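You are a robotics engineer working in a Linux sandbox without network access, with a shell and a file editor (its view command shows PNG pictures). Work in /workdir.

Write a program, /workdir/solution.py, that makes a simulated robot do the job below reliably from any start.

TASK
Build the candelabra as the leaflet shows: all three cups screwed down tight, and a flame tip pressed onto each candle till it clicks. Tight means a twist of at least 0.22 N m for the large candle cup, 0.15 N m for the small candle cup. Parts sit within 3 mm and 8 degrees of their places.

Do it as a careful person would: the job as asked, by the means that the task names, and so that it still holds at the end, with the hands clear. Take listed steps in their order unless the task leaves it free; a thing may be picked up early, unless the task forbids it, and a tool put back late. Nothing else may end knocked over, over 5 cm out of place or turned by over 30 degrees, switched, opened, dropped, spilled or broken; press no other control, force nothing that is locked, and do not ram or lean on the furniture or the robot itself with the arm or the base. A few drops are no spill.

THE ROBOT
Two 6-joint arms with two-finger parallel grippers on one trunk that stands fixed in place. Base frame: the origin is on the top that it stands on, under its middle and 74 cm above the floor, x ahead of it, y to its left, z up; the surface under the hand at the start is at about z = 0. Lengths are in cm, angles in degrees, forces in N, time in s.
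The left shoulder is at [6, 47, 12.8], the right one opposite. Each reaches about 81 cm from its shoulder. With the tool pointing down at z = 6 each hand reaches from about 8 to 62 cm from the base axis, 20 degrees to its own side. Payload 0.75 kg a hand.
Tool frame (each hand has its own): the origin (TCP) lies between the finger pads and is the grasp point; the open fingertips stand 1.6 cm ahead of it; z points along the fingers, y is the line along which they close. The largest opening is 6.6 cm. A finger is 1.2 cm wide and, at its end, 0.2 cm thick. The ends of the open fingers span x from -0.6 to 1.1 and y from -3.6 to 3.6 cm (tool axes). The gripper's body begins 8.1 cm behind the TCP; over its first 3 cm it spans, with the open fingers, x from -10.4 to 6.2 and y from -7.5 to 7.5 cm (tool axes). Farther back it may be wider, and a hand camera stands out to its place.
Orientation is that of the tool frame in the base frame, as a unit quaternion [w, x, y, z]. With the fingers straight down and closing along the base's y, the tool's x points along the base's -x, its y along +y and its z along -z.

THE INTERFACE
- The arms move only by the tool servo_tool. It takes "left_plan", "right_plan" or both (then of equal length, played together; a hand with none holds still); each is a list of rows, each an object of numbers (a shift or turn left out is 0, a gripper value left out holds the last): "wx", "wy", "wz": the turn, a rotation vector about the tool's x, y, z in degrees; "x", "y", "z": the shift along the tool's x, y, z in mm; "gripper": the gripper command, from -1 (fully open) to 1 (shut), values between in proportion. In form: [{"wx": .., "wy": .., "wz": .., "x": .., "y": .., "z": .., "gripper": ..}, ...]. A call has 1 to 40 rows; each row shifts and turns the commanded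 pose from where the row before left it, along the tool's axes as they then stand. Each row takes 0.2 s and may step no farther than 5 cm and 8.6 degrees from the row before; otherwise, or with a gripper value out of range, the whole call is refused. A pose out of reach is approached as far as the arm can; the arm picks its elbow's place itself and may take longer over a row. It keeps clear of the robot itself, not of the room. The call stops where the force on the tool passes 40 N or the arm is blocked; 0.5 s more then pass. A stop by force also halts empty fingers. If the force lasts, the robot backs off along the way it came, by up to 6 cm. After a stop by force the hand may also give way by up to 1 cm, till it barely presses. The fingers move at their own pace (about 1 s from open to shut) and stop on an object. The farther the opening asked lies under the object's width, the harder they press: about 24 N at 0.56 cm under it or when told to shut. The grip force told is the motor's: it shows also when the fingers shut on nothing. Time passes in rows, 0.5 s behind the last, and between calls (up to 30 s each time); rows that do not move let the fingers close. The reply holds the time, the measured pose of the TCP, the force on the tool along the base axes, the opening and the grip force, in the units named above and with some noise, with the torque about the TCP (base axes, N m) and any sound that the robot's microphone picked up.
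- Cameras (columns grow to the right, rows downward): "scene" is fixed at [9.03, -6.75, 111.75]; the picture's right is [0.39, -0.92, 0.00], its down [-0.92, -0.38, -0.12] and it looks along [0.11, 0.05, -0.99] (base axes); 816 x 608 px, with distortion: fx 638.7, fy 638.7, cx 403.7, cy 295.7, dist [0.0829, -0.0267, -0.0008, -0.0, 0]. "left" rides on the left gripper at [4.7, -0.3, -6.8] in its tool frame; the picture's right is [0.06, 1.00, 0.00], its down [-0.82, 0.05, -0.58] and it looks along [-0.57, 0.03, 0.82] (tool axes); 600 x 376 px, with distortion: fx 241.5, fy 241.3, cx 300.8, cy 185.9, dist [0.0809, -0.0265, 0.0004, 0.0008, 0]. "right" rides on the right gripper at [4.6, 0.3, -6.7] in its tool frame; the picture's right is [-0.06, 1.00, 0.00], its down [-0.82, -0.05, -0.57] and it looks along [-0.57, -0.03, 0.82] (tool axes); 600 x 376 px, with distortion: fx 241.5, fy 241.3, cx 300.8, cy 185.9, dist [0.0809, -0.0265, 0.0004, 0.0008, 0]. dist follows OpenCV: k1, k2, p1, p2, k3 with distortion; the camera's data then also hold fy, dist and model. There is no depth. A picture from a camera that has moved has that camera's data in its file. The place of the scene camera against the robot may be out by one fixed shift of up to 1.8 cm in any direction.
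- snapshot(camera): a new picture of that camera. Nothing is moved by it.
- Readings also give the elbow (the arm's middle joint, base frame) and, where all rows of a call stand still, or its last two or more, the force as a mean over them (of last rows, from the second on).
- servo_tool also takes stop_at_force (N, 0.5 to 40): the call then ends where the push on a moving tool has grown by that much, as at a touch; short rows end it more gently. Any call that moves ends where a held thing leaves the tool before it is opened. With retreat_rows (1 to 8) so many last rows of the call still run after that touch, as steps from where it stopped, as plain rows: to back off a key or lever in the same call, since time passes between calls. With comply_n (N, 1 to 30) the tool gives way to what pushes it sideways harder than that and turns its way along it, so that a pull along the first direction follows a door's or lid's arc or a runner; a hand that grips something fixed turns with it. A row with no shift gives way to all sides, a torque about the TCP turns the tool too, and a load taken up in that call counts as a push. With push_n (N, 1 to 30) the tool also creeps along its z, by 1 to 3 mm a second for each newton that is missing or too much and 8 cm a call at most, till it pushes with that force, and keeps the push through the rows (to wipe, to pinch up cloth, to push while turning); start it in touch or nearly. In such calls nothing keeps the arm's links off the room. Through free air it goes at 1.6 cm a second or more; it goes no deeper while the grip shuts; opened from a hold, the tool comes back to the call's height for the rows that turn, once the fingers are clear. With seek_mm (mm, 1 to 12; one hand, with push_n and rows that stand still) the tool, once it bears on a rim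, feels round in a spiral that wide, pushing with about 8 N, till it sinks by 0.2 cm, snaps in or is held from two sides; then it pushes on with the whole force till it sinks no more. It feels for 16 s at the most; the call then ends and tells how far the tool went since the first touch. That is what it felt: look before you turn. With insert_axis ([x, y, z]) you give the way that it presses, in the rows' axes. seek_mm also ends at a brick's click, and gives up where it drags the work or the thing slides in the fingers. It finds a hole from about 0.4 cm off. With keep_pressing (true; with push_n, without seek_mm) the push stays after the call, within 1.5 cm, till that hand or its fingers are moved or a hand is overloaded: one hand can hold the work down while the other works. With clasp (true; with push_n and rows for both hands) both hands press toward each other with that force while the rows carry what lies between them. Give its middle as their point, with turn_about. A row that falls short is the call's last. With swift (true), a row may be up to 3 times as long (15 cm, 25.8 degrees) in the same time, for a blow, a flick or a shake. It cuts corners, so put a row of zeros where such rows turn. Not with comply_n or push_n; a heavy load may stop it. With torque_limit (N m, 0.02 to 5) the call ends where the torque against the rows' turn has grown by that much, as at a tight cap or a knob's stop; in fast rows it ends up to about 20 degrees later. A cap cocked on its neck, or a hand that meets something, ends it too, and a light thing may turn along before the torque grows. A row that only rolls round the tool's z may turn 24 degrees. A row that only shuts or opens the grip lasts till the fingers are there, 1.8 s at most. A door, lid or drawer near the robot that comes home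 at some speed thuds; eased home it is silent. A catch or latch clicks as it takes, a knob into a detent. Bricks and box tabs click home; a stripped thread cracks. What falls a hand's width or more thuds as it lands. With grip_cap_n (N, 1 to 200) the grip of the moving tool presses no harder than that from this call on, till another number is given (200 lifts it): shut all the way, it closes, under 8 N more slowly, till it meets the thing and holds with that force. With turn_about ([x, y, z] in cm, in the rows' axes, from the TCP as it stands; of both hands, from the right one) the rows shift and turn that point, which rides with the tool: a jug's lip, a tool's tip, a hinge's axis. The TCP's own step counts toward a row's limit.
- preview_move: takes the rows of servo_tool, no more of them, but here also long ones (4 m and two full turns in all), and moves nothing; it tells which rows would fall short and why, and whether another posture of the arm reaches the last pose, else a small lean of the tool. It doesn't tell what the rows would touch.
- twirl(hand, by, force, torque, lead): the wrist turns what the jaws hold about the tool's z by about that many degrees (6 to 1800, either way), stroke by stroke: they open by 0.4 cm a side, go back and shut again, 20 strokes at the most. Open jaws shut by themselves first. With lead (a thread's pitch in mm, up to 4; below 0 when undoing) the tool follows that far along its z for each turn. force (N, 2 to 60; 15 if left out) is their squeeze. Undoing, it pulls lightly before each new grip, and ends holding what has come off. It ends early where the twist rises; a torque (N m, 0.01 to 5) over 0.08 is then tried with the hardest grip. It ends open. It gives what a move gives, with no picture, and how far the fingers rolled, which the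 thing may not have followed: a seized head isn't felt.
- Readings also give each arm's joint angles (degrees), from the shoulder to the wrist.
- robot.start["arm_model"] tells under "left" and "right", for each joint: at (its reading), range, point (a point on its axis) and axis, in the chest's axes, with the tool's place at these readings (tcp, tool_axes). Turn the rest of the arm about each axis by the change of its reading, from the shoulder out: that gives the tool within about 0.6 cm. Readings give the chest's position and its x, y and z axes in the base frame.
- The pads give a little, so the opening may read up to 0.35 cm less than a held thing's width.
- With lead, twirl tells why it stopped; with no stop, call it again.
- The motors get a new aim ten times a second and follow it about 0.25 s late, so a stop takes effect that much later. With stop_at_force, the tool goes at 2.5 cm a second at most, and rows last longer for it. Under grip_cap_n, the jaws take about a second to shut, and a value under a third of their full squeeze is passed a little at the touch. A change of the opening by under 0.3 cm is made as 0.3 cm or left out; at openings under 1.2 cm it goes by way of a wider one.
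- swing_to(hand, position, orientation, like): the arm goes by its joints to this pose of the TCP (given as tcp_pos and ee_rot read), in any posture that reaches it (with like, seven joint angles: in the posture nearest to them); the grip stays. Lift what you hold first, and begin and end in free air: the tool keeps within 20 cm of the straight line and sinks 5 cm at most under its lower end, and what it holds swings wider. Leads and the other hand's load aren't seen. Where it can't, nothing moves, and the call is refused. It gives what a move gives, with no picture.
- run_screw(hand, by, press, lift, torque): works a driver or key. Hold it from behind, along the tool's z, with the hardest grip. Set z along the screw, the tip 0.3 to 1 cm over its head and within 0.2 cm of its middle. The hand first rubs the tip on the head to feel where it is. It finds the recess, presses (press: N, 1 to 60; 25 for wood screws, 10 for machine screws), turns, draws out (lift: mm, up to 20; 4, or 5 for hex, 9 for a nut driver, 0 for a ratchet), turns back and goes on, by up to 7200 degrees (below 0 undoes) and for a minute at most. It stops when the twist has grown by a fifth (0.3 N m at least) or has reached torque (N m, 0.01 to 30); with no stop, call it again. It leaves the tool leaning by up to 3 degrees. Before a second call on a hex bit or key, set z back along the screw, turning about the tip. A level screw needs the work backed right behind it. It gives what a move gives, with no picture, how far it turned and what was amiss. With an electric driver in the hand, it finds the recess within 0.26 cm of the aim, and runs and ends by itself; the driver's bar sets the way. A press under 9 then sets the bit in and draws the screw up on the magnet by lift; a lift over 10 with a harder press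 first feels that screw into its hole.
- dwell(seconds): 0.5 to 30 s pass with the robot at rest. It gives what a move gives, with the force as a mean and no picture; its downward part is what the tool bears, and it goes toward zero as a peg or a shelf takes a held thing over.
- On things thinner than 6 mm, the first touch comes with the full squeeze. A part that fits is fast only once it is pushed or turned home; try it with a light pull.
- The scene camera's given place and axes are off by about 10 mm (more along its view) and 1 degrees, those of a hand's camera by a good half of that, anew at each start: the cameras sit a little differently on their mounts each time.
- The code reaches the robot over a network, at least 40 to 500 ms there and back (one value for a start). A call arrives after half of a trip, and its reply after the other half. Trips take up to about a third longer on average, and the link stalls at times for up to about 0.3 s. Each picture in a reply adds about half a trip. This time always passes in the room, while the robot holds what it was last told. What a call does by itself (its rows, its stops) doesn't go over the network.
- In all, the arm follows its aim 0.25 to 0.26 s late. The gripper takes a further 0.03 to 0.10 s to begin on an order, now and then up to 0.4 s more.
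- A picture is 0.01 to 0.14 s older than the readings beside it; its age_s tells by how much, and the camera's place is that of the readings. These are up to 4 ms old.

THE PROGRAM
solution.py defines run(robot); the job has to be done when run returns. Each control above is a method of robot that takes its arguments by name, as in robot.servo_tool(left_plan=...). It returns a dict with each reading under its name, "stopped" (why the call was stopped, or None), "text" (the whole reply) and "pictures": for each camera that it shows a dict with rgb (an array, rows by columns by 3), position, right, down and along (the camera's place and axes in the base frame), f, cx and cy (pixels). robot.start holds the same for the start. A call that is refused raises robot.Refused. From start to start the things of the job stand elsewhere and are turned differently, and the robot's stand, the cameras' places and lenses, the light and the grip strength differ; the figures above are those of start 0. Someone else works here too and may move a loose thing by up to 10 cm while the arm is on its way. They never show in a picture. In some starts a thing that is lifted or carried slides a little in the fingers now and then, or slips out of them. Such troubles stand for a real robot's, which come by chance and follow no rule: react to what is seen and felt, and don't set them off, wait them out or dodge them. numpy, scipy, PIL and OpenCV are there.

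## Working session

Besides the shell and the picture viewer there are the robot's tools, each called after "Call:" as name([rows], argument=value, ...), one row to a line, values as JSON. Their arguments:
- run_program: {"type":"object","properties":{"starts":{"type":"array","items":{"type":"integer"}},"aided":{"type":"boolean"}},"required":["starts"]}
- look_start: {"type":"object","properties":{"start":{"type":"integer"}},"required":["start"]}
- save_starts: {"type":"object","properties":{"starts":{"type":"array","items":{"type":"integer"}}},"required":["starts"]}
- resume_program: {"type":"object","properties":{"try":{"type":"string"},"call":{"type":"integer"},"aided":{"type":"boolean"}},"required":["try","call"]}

Start 0 reads:
time: 0.0
left_tcp_pos: [33.29, 11.8, 24.64]
left_ee_rot: [-0.007, 0.003, 1.0, 0.009]
left_force: [-0.6, -0.8, -0.4]
left_wrist_torque: [0.05, -0.01, -0.03]
left_gripper_width: 6.59
left_grasp_force: 0.0
left_joint angles: [52.2, 19.2, 0.0, 60.4, 0.1, 101.7, 51.9]
left_elbow: [15.52, 34.81, 39.23]
right_tcp_pos: [30.9, -17.1, 26.29]
right_ee_rot: [-0.005, -0.002, 1.0, -0.007]
right_force: [0.0, 0.0, -0.3]
right_wrist_torque: [0.03, -0.02, 0.04]
right_gripper_width: 6.59
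right_grasp_force: 0.0
right_joint angles: [50.2, 7.0, 0.0, 74.5, 0.0, 99.4, 50.0]
right_elbow: [12.09, -39.61, 41.88]
chest position: [0.02, -0.02, 12.78]
chest axes: [[1.0, 0.0, 0.0], [0.0, 1.0, 0.0], [0.0, 0.0, 1.0]]
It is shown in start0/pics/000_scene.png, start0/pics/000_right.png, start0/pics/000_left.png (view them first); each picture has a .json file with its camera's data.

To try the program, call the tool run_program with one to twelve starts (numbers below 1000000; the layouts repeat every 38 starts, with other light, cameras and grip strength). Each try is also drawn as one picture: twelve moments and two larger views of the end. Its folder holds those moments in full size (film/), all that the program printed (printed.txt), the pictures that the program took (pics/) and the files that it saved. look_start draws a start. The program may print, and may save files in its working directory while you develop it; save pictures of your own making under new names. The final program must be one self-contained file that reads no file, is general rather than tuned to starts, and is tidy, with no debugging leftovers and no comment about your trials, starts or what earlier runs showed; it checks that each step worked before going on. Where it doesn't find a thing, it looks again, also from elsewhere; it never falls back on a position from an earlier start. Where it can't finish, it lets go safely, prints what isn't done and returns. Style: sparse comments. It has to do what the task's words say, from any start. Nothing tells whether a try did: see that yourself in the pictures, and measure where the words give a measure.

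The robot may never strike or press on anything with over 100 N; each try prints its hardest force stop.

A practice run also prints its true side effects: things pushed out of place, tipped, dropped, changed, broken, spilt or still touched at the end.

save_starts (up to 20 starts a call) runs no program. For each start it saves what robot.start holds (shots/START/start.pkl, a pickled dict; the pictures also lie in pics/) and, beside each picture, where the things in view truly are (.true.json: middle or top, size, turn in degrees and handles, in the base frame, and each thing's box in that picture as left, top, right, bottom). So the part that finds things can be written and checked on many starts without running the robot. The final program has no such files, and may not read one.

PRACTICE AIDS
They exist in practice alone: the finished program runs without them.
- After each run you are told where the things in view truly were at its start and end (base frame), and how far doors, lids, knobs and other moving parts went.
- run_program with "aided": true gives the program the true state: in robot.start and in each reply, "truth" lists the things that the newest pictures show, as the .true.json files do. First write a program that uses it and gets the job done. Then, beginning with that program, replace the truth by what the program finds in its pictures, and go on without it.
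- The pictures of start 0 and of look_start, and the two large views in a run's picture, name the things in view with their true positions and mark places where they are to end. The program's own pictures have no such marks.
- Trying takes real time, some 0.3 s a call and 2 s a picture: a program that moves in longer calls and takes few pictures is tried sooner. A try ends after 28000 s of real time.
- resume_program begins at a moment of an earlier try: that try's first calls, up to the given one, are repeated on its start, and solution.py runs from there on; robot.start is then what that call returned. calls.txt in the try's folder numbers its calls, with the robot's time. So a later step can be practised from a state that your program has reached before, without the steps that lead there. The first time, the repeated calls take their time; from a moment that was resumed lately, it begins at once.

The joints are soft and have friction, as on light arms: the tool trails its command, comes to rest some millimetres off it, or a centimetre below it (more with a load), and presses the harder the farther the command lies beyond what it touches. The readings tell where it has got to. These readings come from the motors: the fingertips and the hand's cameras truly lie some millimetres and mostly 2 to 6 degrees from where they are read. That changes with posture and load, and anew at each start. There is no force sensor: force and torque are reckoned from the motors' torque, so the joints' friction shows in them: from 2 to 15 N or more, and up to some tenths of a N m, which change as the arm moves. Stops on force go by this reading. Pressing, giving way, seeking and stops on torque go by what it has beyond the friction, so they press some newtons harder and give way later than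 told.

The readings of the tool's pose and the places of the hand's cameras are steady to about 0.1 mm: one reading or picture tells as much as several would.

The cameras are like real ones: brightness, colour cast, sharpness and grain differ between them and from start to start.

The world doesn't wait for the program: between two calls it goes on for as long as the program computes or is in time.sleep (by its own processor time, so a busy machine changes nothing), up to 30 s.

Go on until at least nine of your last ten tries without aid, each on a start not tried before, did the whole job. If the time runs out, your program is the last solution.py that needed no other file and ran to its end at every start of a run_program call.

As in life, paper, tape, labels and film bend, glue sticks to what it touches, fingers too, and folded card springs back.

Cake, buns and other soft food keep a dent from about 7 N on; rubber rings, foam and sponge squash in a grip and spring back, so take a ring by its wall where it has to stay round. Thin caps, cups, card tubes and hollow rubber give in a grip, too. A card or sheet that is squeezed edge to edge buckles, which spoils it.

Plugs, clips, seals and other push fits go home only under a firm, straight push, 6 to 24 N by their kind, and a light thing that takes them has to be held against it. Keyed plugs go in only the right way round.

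```bash
cd /workdir; ls -laR . | head -60; cat start0/pics/*.json; nproc; free -g; python3 -V
```

```text
.:
total 16
drwxr-xr-x  4 agent agent 4096 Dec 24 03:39 .
drwxr-xr-x 22 root  root  4096 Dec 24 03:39 ..
drwxr-xr-x  2 agent agent 4096 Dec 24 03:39 pics
drwxr-xr-x  3 agent agent 4096 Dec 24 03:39 start0

./pics:
total 8
drwxr-xr-x 2 agent agent 4096 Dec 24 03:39 .
drwxr-xr-x 4 agent agent 4096 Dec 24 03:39 ..

./start0:
total 12
drwxr-xr-x 3 agent agent 4096 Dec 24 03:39 .
drwxr-xr-x 4 agent agent 4096 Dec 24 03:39 ..
drwxr-xr-x 2 agent agent 4096 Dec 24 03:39 pics

./start0/pics:
total 1308
drwxr-xr-x 2 agent agent   4096 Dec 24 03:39 .
drwxr-xr-x 3 agent agent   4096 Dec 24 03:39 ..
-rw-r--r-- 1 agent agent    270 Jan  1  1970 000_left.json
-rw-r--r-- 1 agent agent 261753 Jan  1  1970 000_left.png
-rw-r--r-- 1 agent agent    274 Jan  1  1970 000_right.json
-rw-r--r-- 1 agent agent 339100 Jan  1  1970 000_right.png
-rw-r--r-- 1 agent agent    271 Jan  1  1970 000_scene.json
-rw-r--r-- 1 agent agent 715469 Jan  1  1970 000_scene.png
{"position": [28.65, 11.3, 31.49], "right": [-0.0537, 0.9985, 0.0166], "down": [0.8252, 0.035, 0.5636], "along": [0.5622, 0.044, -0.8259], "f": 241.5, "cx": 300.8, "cy": 185.9, "fy": 241.3, "dist": [0.0809, -0.0265, 0.0004, 0.0008, 0], "model": "radial", "age_s": 0.087}{"position": [26.31, -16.72, 33.1], "right": [0.0571, 0.9982, -0.0156], "down": [0.8233, -0.0383, 0.5663], "along": [0.5648, -0.0452, -0.824], "f": 241.5, "cx": 300.8, "cy": 185.9, "fy": 241.3, "dist": [0.0809, -0.0265, 0.0004, 0.0008, 0], "model": "radial", "age_s": 0.087}{"position": [9.03, -6.75, 111.75], "right": [0.3862, -0.9224, 0.0], "down": [-0.9159, -0.3835, -0.1184], "along": [0.1092, 0.0457, -0.993], "f": 638.7, "cx": 403.7, "cy": 295.7, "fy": 638.7, "dist": [0.0829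, -0.0267, -0.0008, -0.0, 0], "model": "radial", "age_s": 0.094}2
               total        used        free      shared  buff/cache   available
Mem:               3           0           3           0           0           3
Swap:              0           0           0
Python 3.13.15
```

View /workdir/start0/pics/000_scene.png

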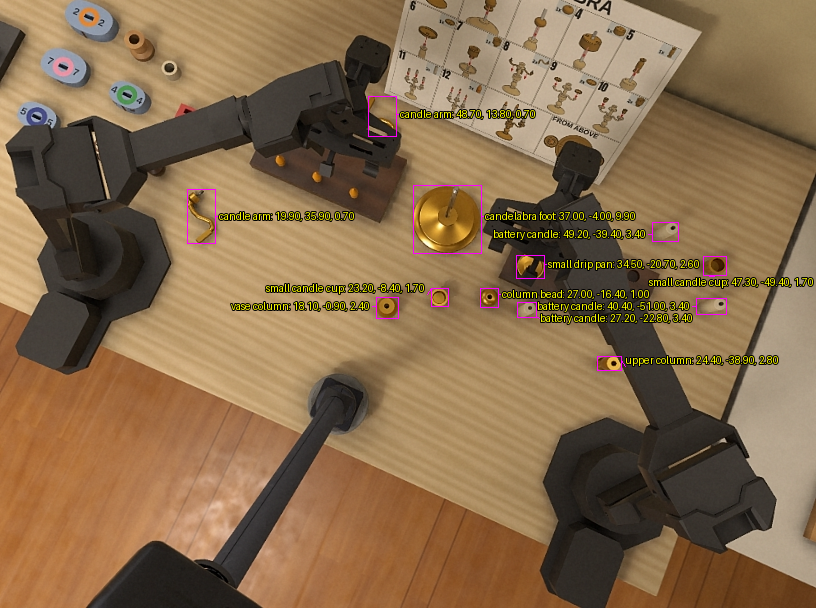

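View /workdir/start0/pics/000_right.png

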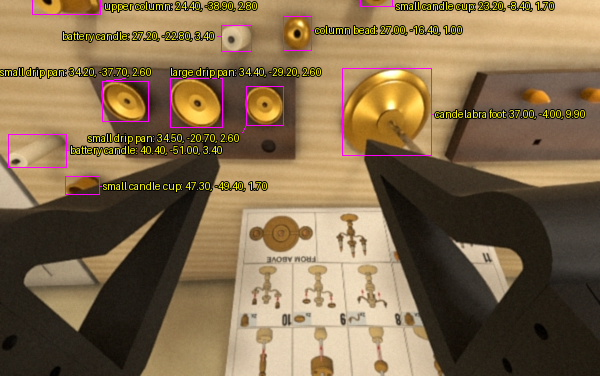

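View /workdir/start0/pics/000_left.png

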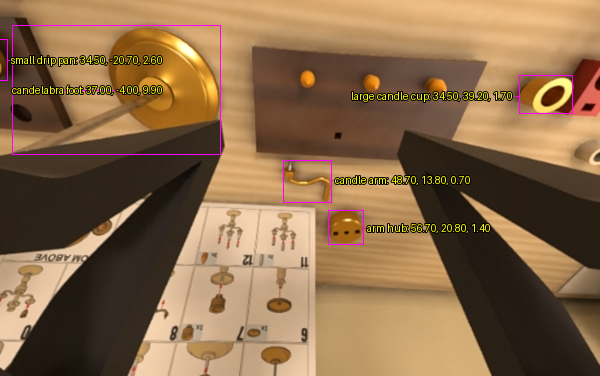

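Call:
save_starts(starts=[0,1,2,3,4,5,6,7,8,9,10,11,12,13,14,15,16,17,18,19])

```text
shots/0: start.pkl, pics/000_scene.true.json, pics/000_right.true.json, pics/000_left.true.json
shots/1: start.pkl, pics/000_scene.true.json, pics/000_right.true.json, pics/000_left.true.json
shots/2: start.pkl, pics/000_scene.true.json, pics/000_right.true.json, pics/000_left.true.json
shots/3: start.pkl, pics/000_scene.true.json, pics/000_right.true.json, pics/000_left.true.json
shots/4: start.pkl, pics/000_scene.true.json, pics/000_right.true.json, pics/000_left.true.json
shots/5: start.pkl, pics/000_scene.true.json, pics/000_right.true.json, pics/000_left.true.json
shots/6: start.pkl, pics/000_scene.true.json, pics/000_right.true.json, pics/000_left.true.json
shots/7: start.pkl, pics/000_scene.true.json, pics/000_right.true.json, pics/000_left.true.json
shots/8: start.pkl, pics/000_scene.true.json, pics/000_right.true.json, pics/000_left.true.json
shots/9: start.pkl, pics/000_scene.true.json, pics/000_right.true.json, pics/000_left.true.json
shots/10: start.pkl, pics/000_scene.true.json, pics/000_right.true.json, pics/000_left.true.json
shots/11: start.pkl, pics/000_scene.true.json, pics/000_right.true.json, pics/000_left.true.json
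shots/12: start.pkl, pics/000_scene.true.json, pics/000_right.true.json, pics/000_left.true.json
shots/13: start.pkl, pics/000_scene.true.json, pics/000_right.true.json, pics/000_left.true.json
shots/14: start.pkl, pics/000_scene.true.json, pics/000_right.true.json, pics/000_left.true.json
shots/15: start.pkl, pics/000_scene.true.json, pics/000_right.true.json, pics/000_left.true.json
shots/16: start.pkl, pics/000_scene.true.json, pics/000_right.true.json, pics/000_left.true.json
shots/17: start.pkl, pics/000_scene.true.json, pics/000_right.true.json, pics/000_left.true.json
shots/18: start.pkl, pics/000_scene.true.json, pics/000_right.true.json, pics/000_left.true.json
shots/19: start.pkl, pics/000_scene.true.json, pics/000_right.true.json, pics/000_left.true.json
```

Call:
look_start(start=1)

```text
time: 0.0
left_tcp_pos: [29.39, 29.86, 29.06]
left_ee_rot: [-0.007, 0.0, 1.0, 0.006]
left_force: [-0.4, 0.1, -0.6]
left_wrist_torque: [-0.01, 0.02, 0.0]
left_gripper_width: 6.59
left_grasp_force: 0.0
left_joint angles: [36.3, -11.4, 0.0, 90.6, 0.0, 101.9, 36.2]
left_elbow: [5.88, 47.1, 43.4]
right_tcp_pos: [39.51, -46.96, 20.23]
right_ee_rot: [-0.01, -0.001, 1.0, -0.001]
right_force: [0.4, -0.5, 0.6]
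right_wrist_torque: [0.04, 0.0, 0.02]
right_gripper_width: 6.59
right_grasp_force: 0.1
right_joint angles: [0.1, -3.7, 0.0, 99.3, -0.1, 85.5, 0.0]
right_elbow: [10.0, -47.02, 43.08]
chest position: [-0.0, -0.0, 12.8]
chest axes: [[1.0, 0.0, 0.0], [0.0, 1.0, 0.0], [0.0, 0.0, 1.0]]
pictures: runs/002_start1/pics/000_scene.png, runs/002_start1/pics/000_right.png, runs/002_start1/pics/000_left.png
```

View /workdir/runs/002_start1/pics/000_scene.png

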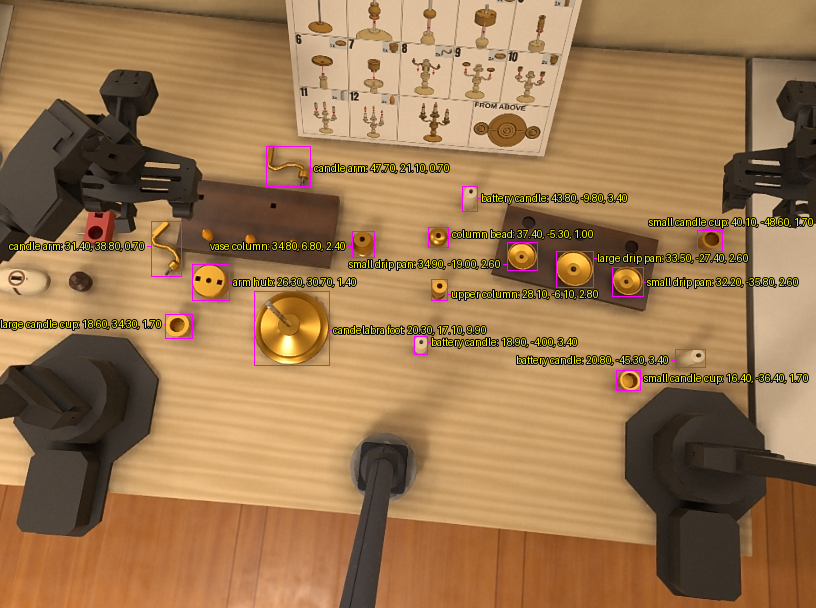

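```bash
cd /workdir; cat shots/0/pics/000_scene.true.json; echo; cat shots/0/pics/000_left.true.json; echo;  cat shots/0/pics/000_right.true.json; echo; python3 -c "
import pickle
d=pickle.load(open('shots/0/start.pkl','rb'))
for k,v in d.items():
    if k=='pictures':
        for c,p in v.items():
            print(c,{a:(b if a!='rgb' else b.shape) for a,b in p.items()})
    else: print(k,repr(v))
"; pip list 2>/dev/null
```

```text
{"time_s": 0.0, "things": [{"name": "candelabra foot", "centre": [37.0, -4.0, 9.9], "size": [12.0, 12.0, 19.7], "yaw": -66.0, "tilt": 0, "foot_top_z": [0.0, 19.7], "box": [413, 185, 481, 253]}, {"name": "vase column", "centre": [18.1, -0.9, 2.4], "size": [3.8, 3.8, 4.8], "yaw": -39.0, "tilt": 0, "foot_top_z": [0.0, 4.8], "box": [376, 297, 398, 318]}, {"name": "column bead", "centre": [27.0, -16.4, 1.0], "size": [3.2, 3.2, 2.0], "yaw": 101.0, "tilt": 0, "foot_top_z": [0.0, 2.0], "box": [480, 288, 498, 307]}, {"name": "arm hub", "centre": [56.7, 20.8, 1.4], "size": [5.4, 5.4, 2.8], "yaw": -80.0, "tilt": 0, "foot_top_z": [0.0, 2.8]}, {"name": "upper column", "centre": [24.4, -38.9, 2.8], "size": [2.2, 2.2, 5.6], "yaw": -108.0, "tilt": 0, "foot_top_z": [0.0, 5.6], "box": [597, 356, 621, 370]}, {"name": "large drip pan", "centre": [34.4, -29.2, 2.6], "size": [5.8, 5.8, 1.1], "yaw": -91.0, "tilt": 0, "foot_top_z": [2.0, 3.1]}, {"name": "candle arm", "centre": [48.7, 13.8, 0.7], "size": [7.7, 1.8, 6.6], "yaw": -94.0, "tilt": 90, "foot_top_z": [-0.5, 1.9], "box": [368, 96, 396, 136]}, {"name": "small drip pan", "centre": [34.2, -37.7, 2.6], "size": [4.6, 4.6, 1.1], "yaw": -91.0, "tilt": 0, "foot_top_z": [2.0, 3.1]}, {"name": "candle arm", "centre": [19.9, 35.9, 0.7], "size": [7.7, 1.8, 6.6], "yaw": 65.0, "tilt": 90, "foot_top_z": [-0.5, 1.9], "box":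 [187, 189, 215, 243]}, {"name": "small drip pan", "centre": [34.5, -20.7, 2.6], "size": [4.6, 4.6, 1.1], "yaw": -91.0, "tilt": 0, "foot_top_z": [2.0, 3.1], "box": [516, 255, 544, 278]}, {"name": "battery candle", "centre": [49.2, -39.4, 3.4], "size": [2.0, 2.0, 6.8], "yaw": 47.0, "tilt": 0, "foot_top_z": [0.0, 6.8], "box": [652, 222, 678, 241]}, {"name": "battery candle", "centre": [40.4, -51.0, 3.4], "size": [2.0, 2.0, 6.8], "yaw": -83.0, "tilt": 0, "foot_top_z": [0.0, 6.8], "box": [696, 298, 726, 314]}, {"name": "battery candle", "centre": [27.2, -22.8, 3.4], "size": [2.0, 2.0, 6.8], "yaw": 81.0, "tilt": 0, "foot_top_z": [0.0, 6.8], "box": [517, 302, 536, 317]}, {"name": "large candle cup", "centre": [34.5, 39.2, 1.7], "size": [3.5, 3.5, 3.4], "yaw": -61.0, "tilt": 0, "foot_top_z": [0.0, 3.4]}, {"name": "small candle cup", "centre": [23.2, -8.4, 1.7], "size": [2.9, 2.9, 3.4], "yaw": 72.0, "tilt": 0, "foot_top_z": [0.0, 3.4], "box": [431, 288, 448, 306]}, {"name": "small candle cup", "centre": [47.3, -49.4, 1.7], "size": [2.9, 2.9, 3.4], "yaw": -144.0, "tilt": 0, "foot_top_z": [0.0, 3.4], "box": [703, 256, 726, 275]}]}
{"time_s": 0.0, "things": [{"name": "candelabra foot", "centre": [37.0, -4.0, 9.9], "size": [12.0, 12.0, 19.7], "yaw": -66.0, "tilt": 0, "foot_top_z": [0.0, 19.7], "box": [12, 25, 220, 154]}, {"name": "vase column", "centre": [18.1, -0.9, 2.4], "size": [3.8, 3.8, 4.8], "yaw": -39.0, "tilt": 0, "foot_top_z": [0.0, 4.8]}, {"name": "column bead", "centre": [27.0, -16.4, 1.0], "size": [3.2, 3.2, 2.0], "yaw": 101.0, "tilt": 0, "foot_top_z": [0.0, 2.0]}, {"name": "arm hub", "centre": [56.7, 20.8, 1.4], "size": [5.4, 5.4, 2.8], "yaw": -80.0, "tilt": 0, "foot_top_z": [0.0, 2.8], "box": [328, 210, 363, 244]}, {"name": "upper column", "centre": [24.4, -38.9, 2.8],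 "size": [2.2, 2.2, 5.6], "yaw": -108.0, "tilt": 0, "foot_top_z": [0.0, 5.6]}, {"name": "large drip pan", "centre": [34.4, -29.2, 2.6], "size": [5.8, 5.8, 1.1], "yaw": -91.0, "tilt": 0, "foot_top_z": [2.0, 3.1]}, {"name": "candle arm", "centre": [48.7, 13.8, 0.7], "size": [7.7, 1.8, 6.6], "yaw": -94.0, "tilt": 90, "foot_top_z": [-0.5, 1.9], "box": [283, 160, 331, 202]}, {"name": "small drip pan", "centre": [34.2, -37.7, 2.6], "size": [4.6, 4.6, 1.1], "yaw": -91.0, "tilt": 0, "foot_top_z": [2.0, 3.1]}, {"name": "candle arm", "centre": [19.9, 35.9, 0.7], "size": [7.7, 1.8, 6.6], "yaw": 65.0, "tilt": 90, "foot_top_z": [-0.5, 1.9]}, {"name": "small drip pan", "centre": [34.5, -20.7, 2.6], "size": [4.6, 4.6, 1.1], "yaw": -91.0, "tilt": 0, "foot_top_z": [2.0, 3.1], "box": [-11, 39, 7, 80]}, {"name": "battery candle", "centre": [49.2, -39.4, 3.4], "size": [2.0, 2.0, 6.8], "yaw": 47.0, "tilt": 0, "foot_top_z": [0.0, 6.8]}, {"name": "battery candle", "centre": [40.4, -51.0, 3.4], "size": [2.0, 2.0, 6.8], "yaw": -83.0, "tilt": 0, "foot_top_z": [0.0, 6.8]}, {"name": "battery candle", "centre": [27.2, -22.8, 3.4], "size": [2.0, 2.0, 6.8], "yaw": 81.0, "tilt": 0, "foot_top_z": [0.0, 6.8]}, {"name": "large candle cup", "centre": [34.5, 39.2, 1.7], "size": [3.5, 3.5, 3.4], "yaw": -61.0, "tilt": 0, "foot_top_z": [0.0, 3.4], "box": [519, 75, 572, 113]}, {"name": "small candle cup", "centre": [23.2, -8.4, 1.7], "size": [2.9, 2.9, 3.4], "yaw": 72.0, "tilt": 0, "foot_top_z": [0.0, 3.4]}, {"name": "small candle cup", "centre": [47.3, -49.4, 1.7], "size": [2.9, 2.9, 3.4], "yaw": -144.0, "tilt": 0, "foot_top_z": [0.0, 3.4]}]}
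{"time_s": 0.0, "things": [{"name": "candelabra foot", "centre": [37.0, -4.0, 9.9], "size": [12.0, 12.0, 19.7], "yaw": -66.0, "tilt": 0, "foot_top_z": [0.0, 19.7], "box": [342, 68, 431, 155]}, {"name": "vase column", "centre": [18.1, -0.9, 2.4], "size": [3.8, 3.8, 4.8], "yaw": -39.0, "tilt": 0, "foot_top_z": [0.0, 4.8]}, {"name": "column bead", "centre": [27.0, -16.4, 1.0], "size": [3.2, 3.2, 2.0], "yaw": 101.0, "tilt": 0, "foot_top_z": [0.0, 2.0], "box": [283, 16, 311, 50]}, {"name": "arm hub", "centre": [56.7, 20.8, 1.4], "size": [5.4, 5.4, 2.8], "yaw": -80.0, "tilt": 0, "foot_top_z": [0.0, 2.8]}, {"name": "upper column", "centre": [24.4, -38.9, 2.8], "size": [2.2, 2.2, 5.6], "yaw": -108.0, "tilt": 0, "foot_top_z": [0.0, 5.6], "box": [32, -9, 100, 14]}, {"name": "large drip pan", "centre": [34.4, -29.2, 2.6], "size": [5.8, 5.8, 1.1], "yaw": -91.0, "tilt": 0, "foot_top_z": [2.0, 3.1], "box": [170, 78, 222, 127]}, {"name": "candle arm", "centre": [48.7, 13.8, 0.7], "size": [7.7, 1.8, 6.6], "yaw": -94.0, "tilt": 90, "foot_top_z": [-0.5, 1.9]}, {"name": "small drip pan", "centre": [34.2, -37.7, 2.6], "size": [4.6, 4.6, 1.1], "yaw": -91.0, "tilt": 0, "foot_top_z": [2.0, 3.1], "box": [102, 81, 148, 121]}, {"name": "candle arm", "centre": [19.9, 35.9, 0.7], "size": [7.7, 1.8, 6.6], "yaw": 65.0, "tilt": 90, "foot_top_z": [-0.5, 1.9]}, {"name": "small drip pan", "centre": [34.5, -20.7, 2.6], "size": [4.6, 4.6, 1.1], "yaw": -91.0, "tilt": 0, "foot_top_z": [2.0, 3.1], "box": [246, 86, 283, 125]}, {"name": "battery candle", "centre": [49.2, -39.4, 3.4], "size": [2.0, 2.0, 6.8], "yaw": 47.0, "tilt": 0, "foot_top_z": [0.0, 6.8]}, {"name": "battery candle", "centre": [40.4, -51.0, 3.4], "size": [2.0, 2.0, 6.8], "yaw": -83.0, "tilt": 0, "foot_top_z": [0.0, 6.8], "box": [8, 134, 66, 167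]}, {"name": "battery candle", "centre": [27.2, -22.8, 3.4], "size": [2.0, 2.0, 6.8], "yaw": 81.0, "tilt": 0, "foot_top_z": [0.0, 6.8], "box": [221, 25, 251, 51]}, {"name": "large candle cup", "centre": [34.5, 39.2, 1.7], "size": [3.5, 3.5, 3.4], "yaw": -61.0, "tilt": 0, "foot_top_z": [0.0, 3.4]}, {"name": "small candle cup", "centre": [23.2, -8.4, 1.7], "size": [2.9, 2.9, 3.4], "yaw": 72.0, "tilt": 0, "foot_top_z": [0.0, 3.4], "box": [360, -7, 392, 6]}, {"name": "small candle cup", "centre": [47.3, -49.4, 1.7], "size": [2.9, 2.9, 3.4], "yaw": -144.0, "tilt": 0, "foot_top_z": [0.0, 3.4], "box": [65, 176, 99, 194]}]}
stopped None
text 'time: 0.0\nleft_tcp_pos: [33.29, 11.8, 24.64]\nleft_ee_rot: [-0.007, 0.003, 1.0, 0.009]\nleft_force: [-0.6, -0.8, -0.4]\nleft_wrist_torque: [0.05, -0.01, -0.03]\nleft_gripper_width: 6.59\nleft_grasp_force: 0.0\nleft_joint angles: [52.2, 19.2, 0.0, 60.4, 0.1, 101.7, 51.9]\nleft_elbow: [15.52, 34.81, 39.23]\nright_tcp_pos: [30.9, -17.1, 26.29]\nright_ee_rot: [-0.005, -0.002, 1.0, -0.007]\nright_force: [0.0, 0.0, -0.3]\nright_wrist_torque: [0.03, -0.02, 0.04]\nright_gripper_width: 6.59\nright_grasp_force: 0.0\nright_joint angles: [50.2, 7.0, 0.0, 74.5, 0.0, 99.4, 50.0]\nright_elbow: [12.09, -39.61, 41.88]\nchest position: [0.02, -0.02, 12.78]\nchest axes: [[1.0, 0.0, 0.0], [0.0, 1.0, 0.0], [0.0, 0.0, 1.0]]'
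time 0.0
left_tcp_pos [33.29, 11.8, 24.64]
left_ee_rot [-0.007, 0.003, 1.0, 0.009]
left_force [-0.6, -0.8, -0.4]
left_wrist_torque [0.05, -0.01, -0.03]
left_gripper_width 6.59
left_grasp_force 0.0
left_joint angles [52.2, 19.2, 0.0, 60.4, 0.1, 101.7, 51.9]
left_elbow [15.52, 34.81, 39.23]
right_tcp_pos [30.9, -17.1, 26.29]
right_ee_rot [-0.005, -0.002, 1.0, -0.007]
right_force [0.0, 0.0, -0.3]
right_wrist_torque [0.03, -0.02, 0.04]
right_gripper_width 6.59
right_grasp_force 0.0
right_joint angles [50.2, 7.0, 0.0, 74.5, 0.0, 99.4, 50.0]
right_elbow [12.09, -39.61, 41.88]
chest position [0.02, -0.02, 12.78]
chest axes [[1.0, 0.0, 0.0], [0.0, 1.0, 0.0], [0.0, 0.0, 1.0]]
scene {'position': array([  9.03,  -6.75, 111.75]), 'right': array([ 0.3862, -0.9224,  0.    ]), 'down': array([-0.9159, -0.3835, -0.1184]), 'along': array([ 0.1092,  0.0457, -0.993 ]), 'f': 638.7, 'cx': 403.7, 'cy': 295.7, 'fy': 638.7, 'dist': array([ 0.0829, -0.0267, -0.0008, -0.    ,  0.    ]), 'model': 'radial', 'age_s': 0.094, 'rgb': (608, 816, 3)}
right {'position': array([ 26.31, -16.72,  33.1 ]), 'right': array([ 0.0571,  0.9982, -0.0156]), 'down': array([ 0.8233, -0.0383,  0.5663]), 'along': array([ 0.5648, -0.0452, -0.824 ]), 'f': 241.5, 'cx': 300.8, 'cy': 185.9, 'fy': 241.3, 'dist': array([ 0.0809, -0.0265,  0.0004,  0.0008,  0.    ]), 'model': 'radial', 'age_s': 0.087, 'rgb': (376, 600, 3)}
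left {'position': array([28.65, 11.3 , 31.49]), 'right': array([-0.0537,  0.9985,  0.0166]), 'down': array([0.8252, 0.035 , 0.5636]), 'along': array([ 0.5622,  0.044 , -0.8259]), 'f': 241.5, 'cx': 300.8, 'cy': 185.9, 'fy': 241.3, 'dist': array([ 0.0809, -0.0265,  0.0004,  0.0008,  0.    ]), 'model': 'radial', 'age_s': 0.087, 'rgb': (376, 600, 3)}
arm_model {'left': {'at': [52.22, 19.21, 0.0, 60.36, 0.05, 101.72, 51.88], 'range': [[-175.0, 175.0], [-104.0, 70.0], [0.0, 0.0], [2.0, 178.0], [-175.0, 175.0], [-105.0, 126.0], [-175.0, 175.0]], 'point': [[6.0, 47.0, -4.8], [6.0, 47.0, 0.0], [6.0, 47.0, 0.0], [15.49, 34.75, 26.37], [27.54, 19.21, 30.0], [33.57, 11.44, 31.81], [33.42, 11.62, 21.33]], 'axis': [[0.0, 0.0, -1.0], [0.7904, 0.6126, 0.0], [0.0, 0.0, 0.0], [0.7904, 0.6126, 0.0], [-0.6025, 0.7773, -0.181], [0.7905, 0.6125, -0.0009], [0.0145, -0.0172, 0.9997]], 'slides': [False, False, False, False, False, False, False], 'tcp': [33.29, 11.78, 11.84], 'tool_axes': [[-0.9999, 0.0051, 0.0138], [0.0054, 0.9998, 0.0171], [-0.0137, 0.0172, -0.9998]]}, 'right': {'at': [50.21, 7.02, 0.0, 74.55, -0.01, 99.44, 49.98], 'range': [[-175.0, 175.0], [-104.0, 70.0], [0.0, 0.0], [2.0, 178.0], [-175.0, 175.0], [-105.0, 126.0], [-175.0, 175.0]], 'point': [[6.0, -47.0, -4.8], [6.0, -47.0, 0.0], [6.0, -47.0, 0.0], [12.13, -39.64, 29.05], [24.79, -24.44, 31.98], [31.12, -16.84, 33.45], [31.01, -16.98, 22.97]], 'axis': [[0.0, 0.0, 1.0], [-0.7684, 0.64, 0.0], [0.0, 0.0, 0.0], [-0.7684, 0.64, 0.0], [0.6331, 0.7601, 0.1465], [-0.7684, 0.64, -0.0002], [-0.0112, -0.0137, -0.9998]], 'slides': [False, False, False, False, False, False, False], 'tcp': [30.91, -17.11, 13.47], 'tool_axes': [[-0.9999, -0.0032, 0.0104], [-0.0033, 0.9999, -0.0137], [-0.0104, -0.0137, -0.9999]]}}
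```

View /workdir/v/a.png

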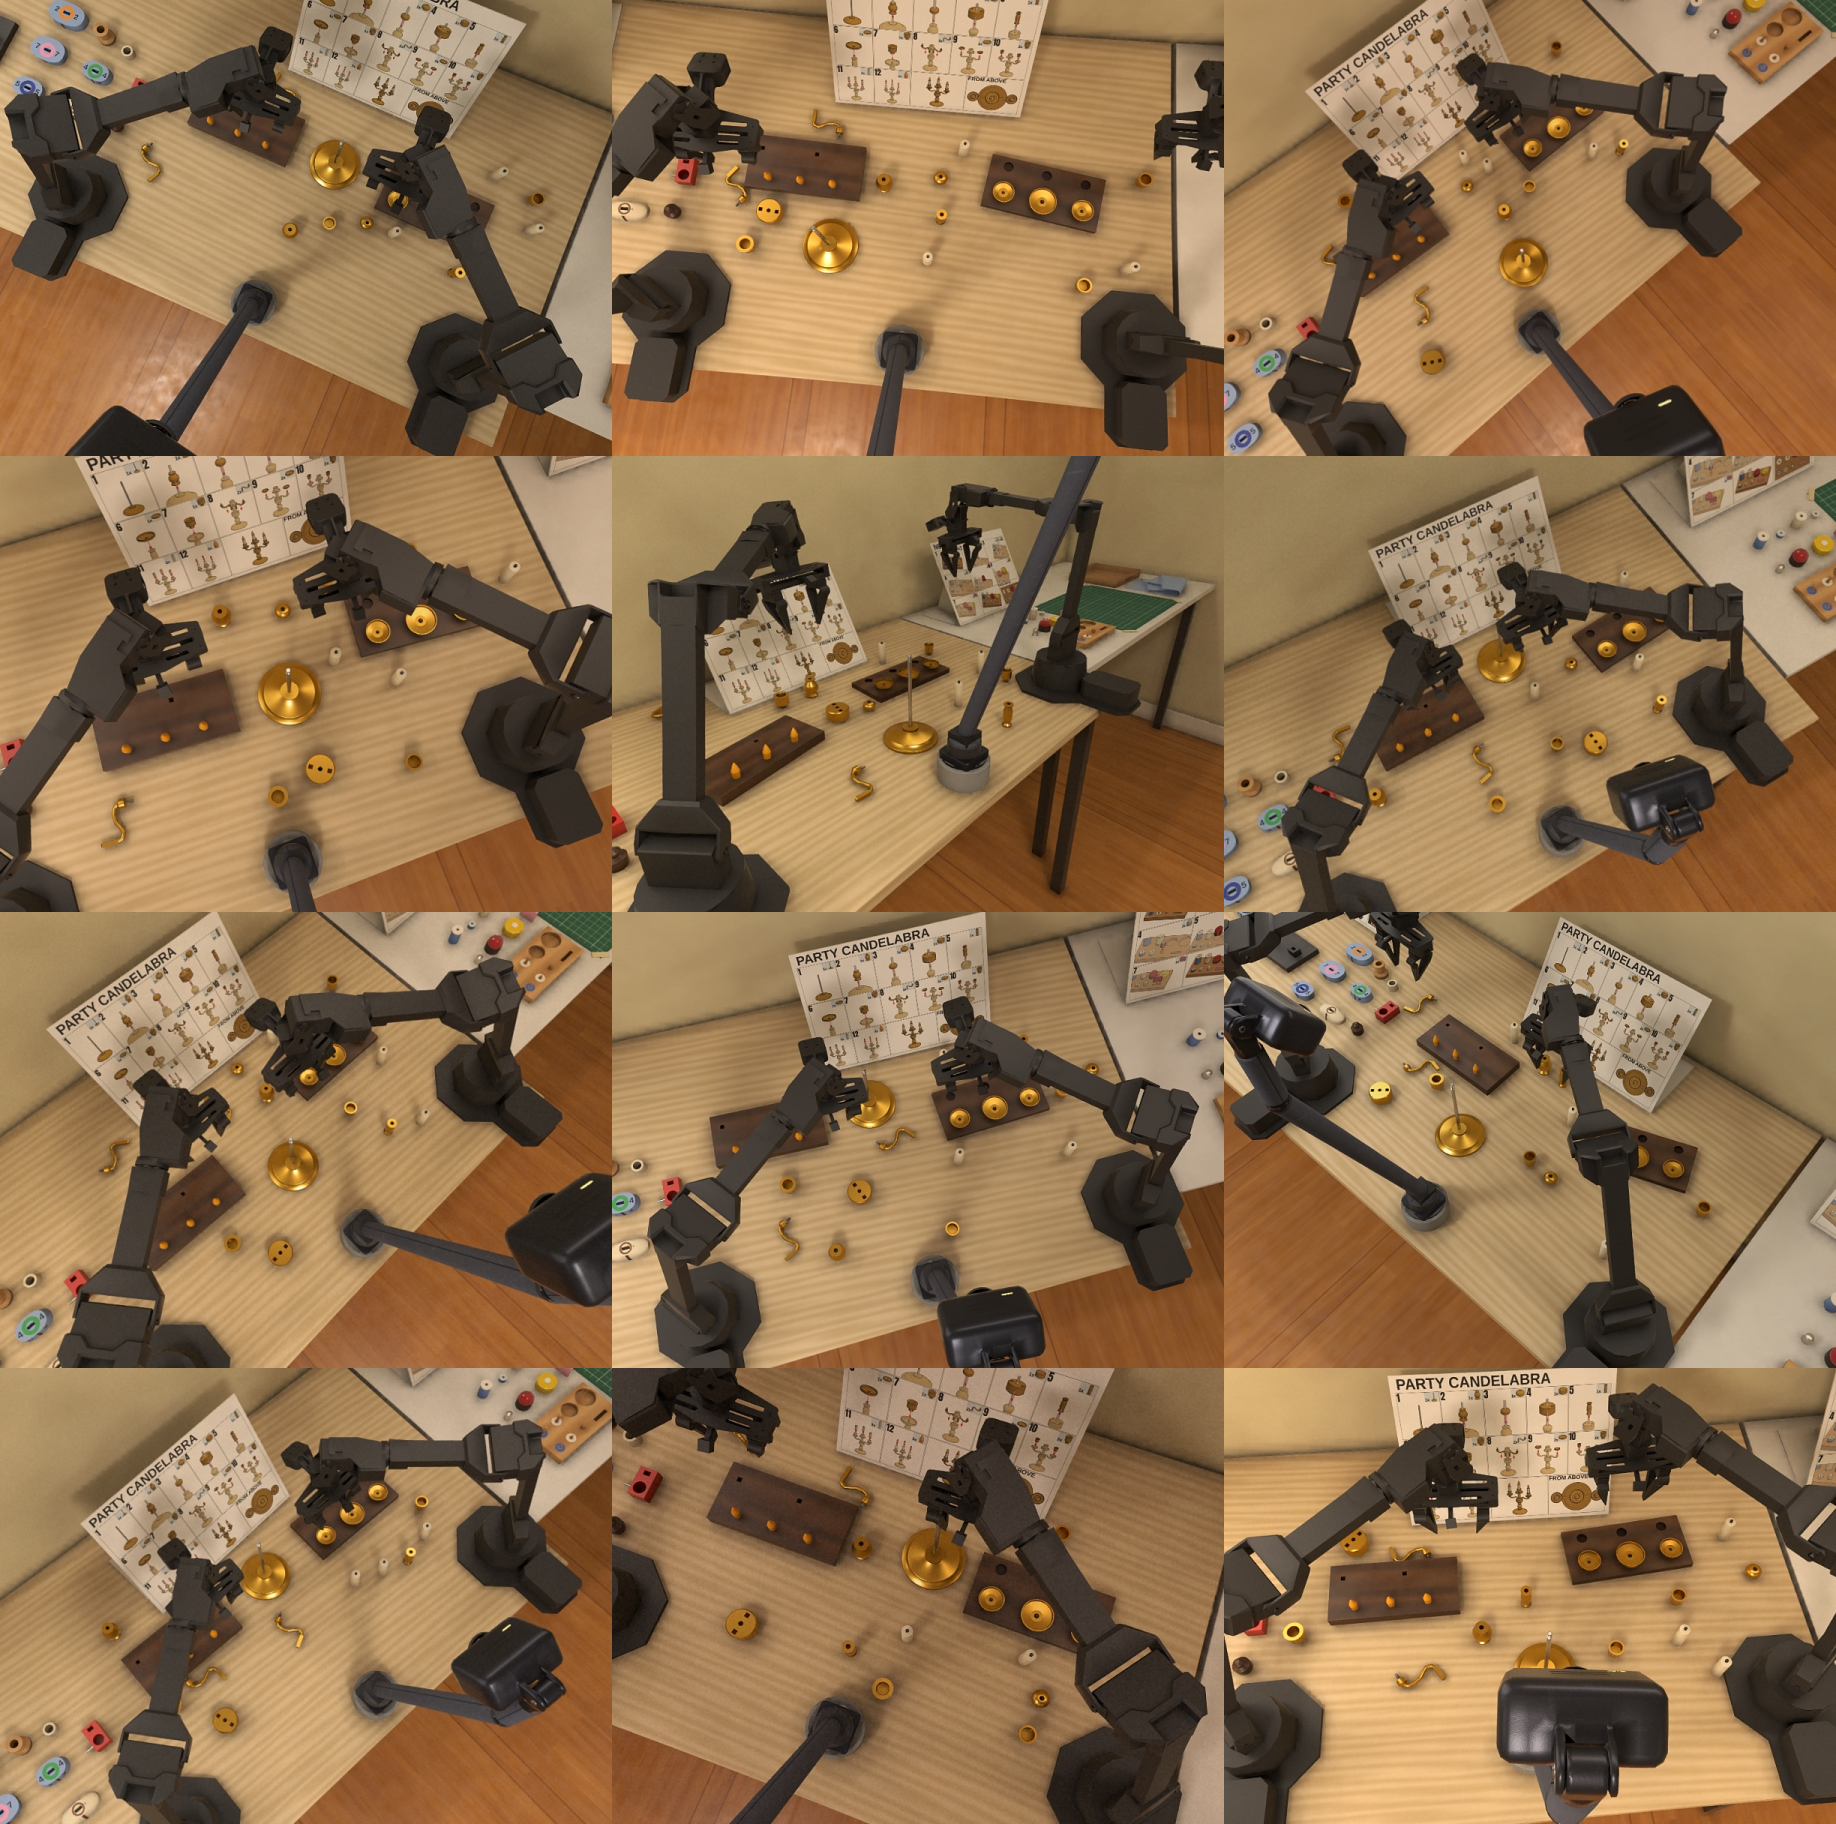

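View /workdir/v/b.png

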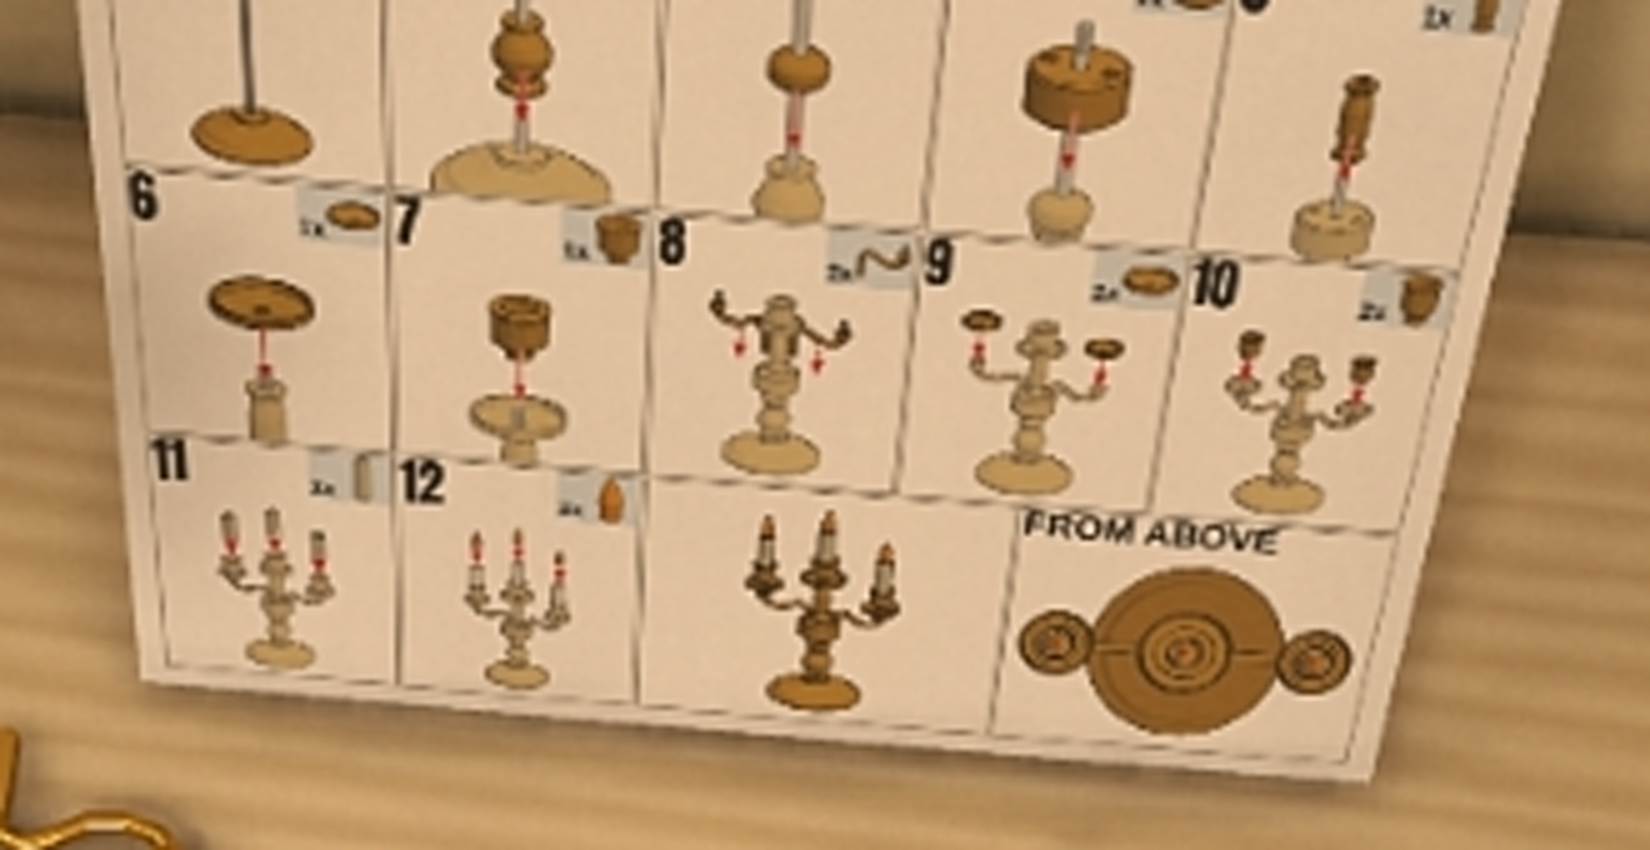

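Call:
save_starts(starts=[20,21,22,23,24,25,26,27,28,29,30,31,32,33,34,35,36,37,38,39])

```text
shots/20: start.pkl, pics/000_scene.true.json, pics/000_right.true.json, pics/000_left.true.json
shots/21: start.pkl, pics/000_scene.true.json, pics/000_right.true.json, pics/000_left.true.json
shots/22: start.pkl, pics/000_scene.true.json, pics/000_right.true.json, pics/000_left.true.json
shots/23: start.pkl, pics/000_scene.true.json, pics/000_right.true.json, pics/000_left.true.json
shots/24: start.pkl, pics/000_scene.true.json, pics/000_right.true.json, pics/000_left.true.json
shots/25: start.pkl, pics/000_scene.true.json, pics/000_right.true.json, pics/000_left.true.json
shots/26: start.pkl, pics/000_scene.true.json, pics/000_right.true.json, pics/000_left.true.json
shots/27: start.pkl, pics/000_scene.true.json, pics/000_right.true.json, pics/000_left.true.json
shots/28: start.pkl, pics/000_scene.true.json, pics/000_right.true.json, pics/000_left.true.json
shots/29: start.pkl, pics/000_scene.true.json, pics/000_right.true.json, pics/000_left.true.json
shots/30: start.pkl, pics/000_scene.true.json, pics/000_right.true.json, pics/000_left.true.json
shots/31: start.pkl, pics/000_scene.true.json, pics/000_right.true.json, pics/000_left.true.json
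shots/32: start.pkl, pics/000_scene.true.json, pics/000_right.true.json, pics/000_left.true.json
shots/33: start.pkl, pics/000_scene.true.json, pics/000_right.true.json, pics/000_left.true.json
shots/34: start.pkl, pics/000_scene.true.json, pics/000_right.true.json, pics/000_left.true.json
shots/35: start.pkl, pics/000_scene.true.json, pics/000_right.true.json, pics/000_left.true.json
shots/36: start.pkl, pics/000_scene.true.json, pics/000_right.true.json, pics/000_left.true.json
shots/37: start.pkl, pics/000_scene.true.json, pics/000_right.true.json, pics/000_left.true.json
shots/38: start.pkl, pics/000_scene.true.json, pics/000_right.true.json, pics/000_left.true.json
shots/39: start.pkl, pics/000_scene.true.json, pics/000_right.true.json, pics/000_left.true.json
```

```bash
cd /workdir; python3 -c "
import json,pickle,numpy as np
for s in range(20):
    t=json.load(open(f'shots/{s}/pics/000_scene.true.json'))['things']
    d=pickle.load(open(f'shots/{s}/start.pkl','rb'))
    print(s,'cam',d['pictures']['scene']['position'],d['pictures']['scene']['f'],d['pictures']['scene']['rgb'].shape, d['pictures']['left']['f'], d['pictures']['left']['rgb'].shape,d['left_tcp_pos'],d['right_tcp_pos'])
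names={}
for s in range(20):
    t=json.load(open(f'shots/{s}/pics/000_scene.true.json'))['things']
    for x in t:
        names.setdefault(x['name'],[]).append(x)
for n,l in names.items():
    c=np.array([x['centre'] for x in l]); 
    print(n,len(l),set(tuple(x['size']) for x in l),set(x['tilt'] for x in l),c.min(0),c.max(0), set(k for x in l for k in x))
"
```

```text
0 cam [  9.03  -6.75 111.75] 638.7 (608, 816, 3) 241.5 (376, 600, 3) [33.29, 11.8, 24.64] [30.9, -17.1, 26.29]
1 cam [  3.55  -3.14 110.44] 679.4 (608, 816, 3) 241.5 (376, 600, 3) [29.39, 29.86, 29.06] [39.51, -46.96, 20.23]
2 cam [  1.95   0.51 111.95] 614.2 (608, 816, 3) 241.5 (376, 600, 3) [34.7, 6.33, 21.57] [35.93, -21.23, 21.76]
3 cam [  9.42  -3.48 107.28] 759.0 (608, 816, 3) 241.5 (376, 600, 3) [34.2, 8.44, 21.61] [35.64, -21.71, 21.75]
4 cam [-41.14  57.96  56.81] 620.1 (608, 816, 3) 241.5 (376, 600, 3) [33.79, 10.35, 25.68] [39.56, -46.88, 25.19]
5 cam [-20.83  21.24 135.48] 825.5 (608, 816, 3) 241.5 (376, 600, 3) [33.39, 11.49, 21.65] [32.75, -12.92, 23.82]
6 cam [ -0.79  18.17 106.62] 617.4 (608, 816, 3) 241.5 (376, 600, 3) [32.72, 13.26, 21.7] [27.53, -8.25, 26.21]
7 cam [-12.36   8.   136.6 ] 825.5 (608, 816, 3) 241.5 (376, 600, 3) [33.21, 11.95, 21.65] [31.55, -15.85, 26.99]
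8 cam [-31.61 -55.25 122.92] 825.5 (608, 816, 3) 241.5 (376, 600, 3) [29.33, 29.9, 31.99] [34.72, -5.59, 21.5]
9 cam [-10.7   26.63 136.89] 825.5 (608, 816, 3) 241.5 (376, 600, 3) [31.84, 15.28, 21.7] [31.93, -14.79, 21.72]
10 cam [  0.66 -10.98 105.44] 764.6 (608, 816, 3) 241.5 (376, 600, 3) [32.77, 26.0, 26.35] [33.82, -9.6, 21.62]
11 cam [-19.39   2.19 104.38] 765.3 (608, 816, 3) 241.5 (376, 600, 3) [33.68, 10.46, 21.62] [36.93, -19.49, 21.74]
12 cam [-71.54 115.55 100.19] 825.5 (608, 816, 3) 241.5 (376, 600, 3) [34.19, 8.76, 21.62] [35.16, -22.43, 21.81]
13 cam [  4.92   5.3  103.7 ] 765.8 (608, 816, 3) 241.5 (376, 600, 3) [28.73, 1.07, 21.55] [29.55, -40.5, 29.19]
14 cam [-11.39  -8.88  99.89] 689.7 (608, 816, 3) 241.5 (376, 600, 3) [34.55, 7.12, 21.5] [30.71, -28.5, 33.94]
15 cam [  8.84 -10.22 106.84] 690.1 (608, 816, 3) 241.5 (376, 600, 3) [33.6, 10.73, 21.63] [30.59, -17.61, 25.71]
16 cam [-3.65 -0.74 99.63] 625.7 (608, 816, 3) 241.5 (376, 600, 3) [33.06, 12.37, 25.98] [31.27, -16.21, 24.18]
17 cam [-15.4  -14.8  108.68] 650.5 (608, 816, 3) 241.5 (376, 600, 3) [35.09, 3.16, 21.5] [39.43, -47.02, 20.61]
18 cam [  4.87  -6.16 104.83] 606.9 (608, 816, 3) 241.5 (376, 600, 3) [32.36, 14.14, 25.58] [30.71, -17.43, 25.22]
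19 cam [-21.39  12.52 137.94] 825.5 (608, 816, 3) 241.5 (376, 600, 3) [33.01, 12.51, 24.96] [32.76, -12.87, 21.7]
candelabra foot 20 {(12.0, 12.0, 19.7)} {0} [ 10.4 -17.4   9.9] [43.  17.1  9.9] {'size', 'foot_top_z', 'box', 'yaw', 'tilt', 'centre', 'name'}
vase column 20 {(3.8, 3.8, 4.8)} {0} [ 11.1 -18.5   2.4] [50.4 34.2  2.4] {'size', 'foot_top_z', 'box', 'yaw', 'tilt', 'centre', 'name'}
column bead 19 {(3.2, 3.2, 2.0)} {0} [  6.1 -49.4   1. ] [49.7 -4.3  1. ] {'size', 'foot_top_z', 'box', 'yaw', 'tilt', 'centre', 'name'}
arm hub 20 {(5.4, 5.4, 2.8)} {0} [  9.5 -17.    1.4] [56.7 32.1  1.4] {'size', 'foot_top_z', 'box', 'yaw', 'tilt', 'centre', 'name'}
upper column 20 {(2.2, 2.2, 5.6)} {0} [  4.2 -54.3   2.8] [52.5  8.3  2.8] {'size', 'foot_top_z', 'box', 'yaw', 'tilt', 'centre', 'name'}
large drip pan 20 {(5.8, 5.8, 1.1)} {0} [ 26.8 -40.8   2.6] [ 39.6 -18.5   2.6] {'size', 'foot_top_z', 'box', 'yaw', 'tilt', 'centre', 'name'}
candle arm 40 {(7.7, 1.8, 6.6)} {72, 90, 29} [10.2 -4.3  0.7] [63.4 46.1  2.7] {'size', 'foot_top_z', 'box', 'yaw', 'tilt', 'centre', 'name'}
small drip pan 40 {(4.6, 4.6, 1.1)} {0} [ 26.8 -49.3   2.6] [ 42.5 -10.    2.6] {'size', 'foot_top_z', 'box', 'yaw', 'tilt', 'centre', 'name'}
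battery candle 60 {(2.0, 2.0, 6.8)} {0} [  7.5 -56.5   3.4] [51.8 18.2  3.4] {'size', 'foot_top_z', 'box', 'yaw', 'tilt', 'centre', 'name'}
large candle cup 20 {(3.5, 3.5, 3.4)} {0} [ 3.6 -5.5  1.7] [55.8 42.5  1.7] {'size', 'foot_top_z', 'box', 'yaw', 'tilt', 'centre', 'name'}
small candle cup 40 {(2.9, 2.9, 3.4)} {0} [  8.4 -49.9   1.7] [55.1 10.1  1.7] {'size', 'foot_top_z', 'box', 'yaw', 'tilt', 'centre', 'name'}
flame tip 1 {(1.5, 1.5, 3.0)} {0} [34.1 31.5  3.7] [34.1 31.5  3.7] {'size', 'foot_top_z', 'yaw', 'tilt', 'centre', 'name'}
```

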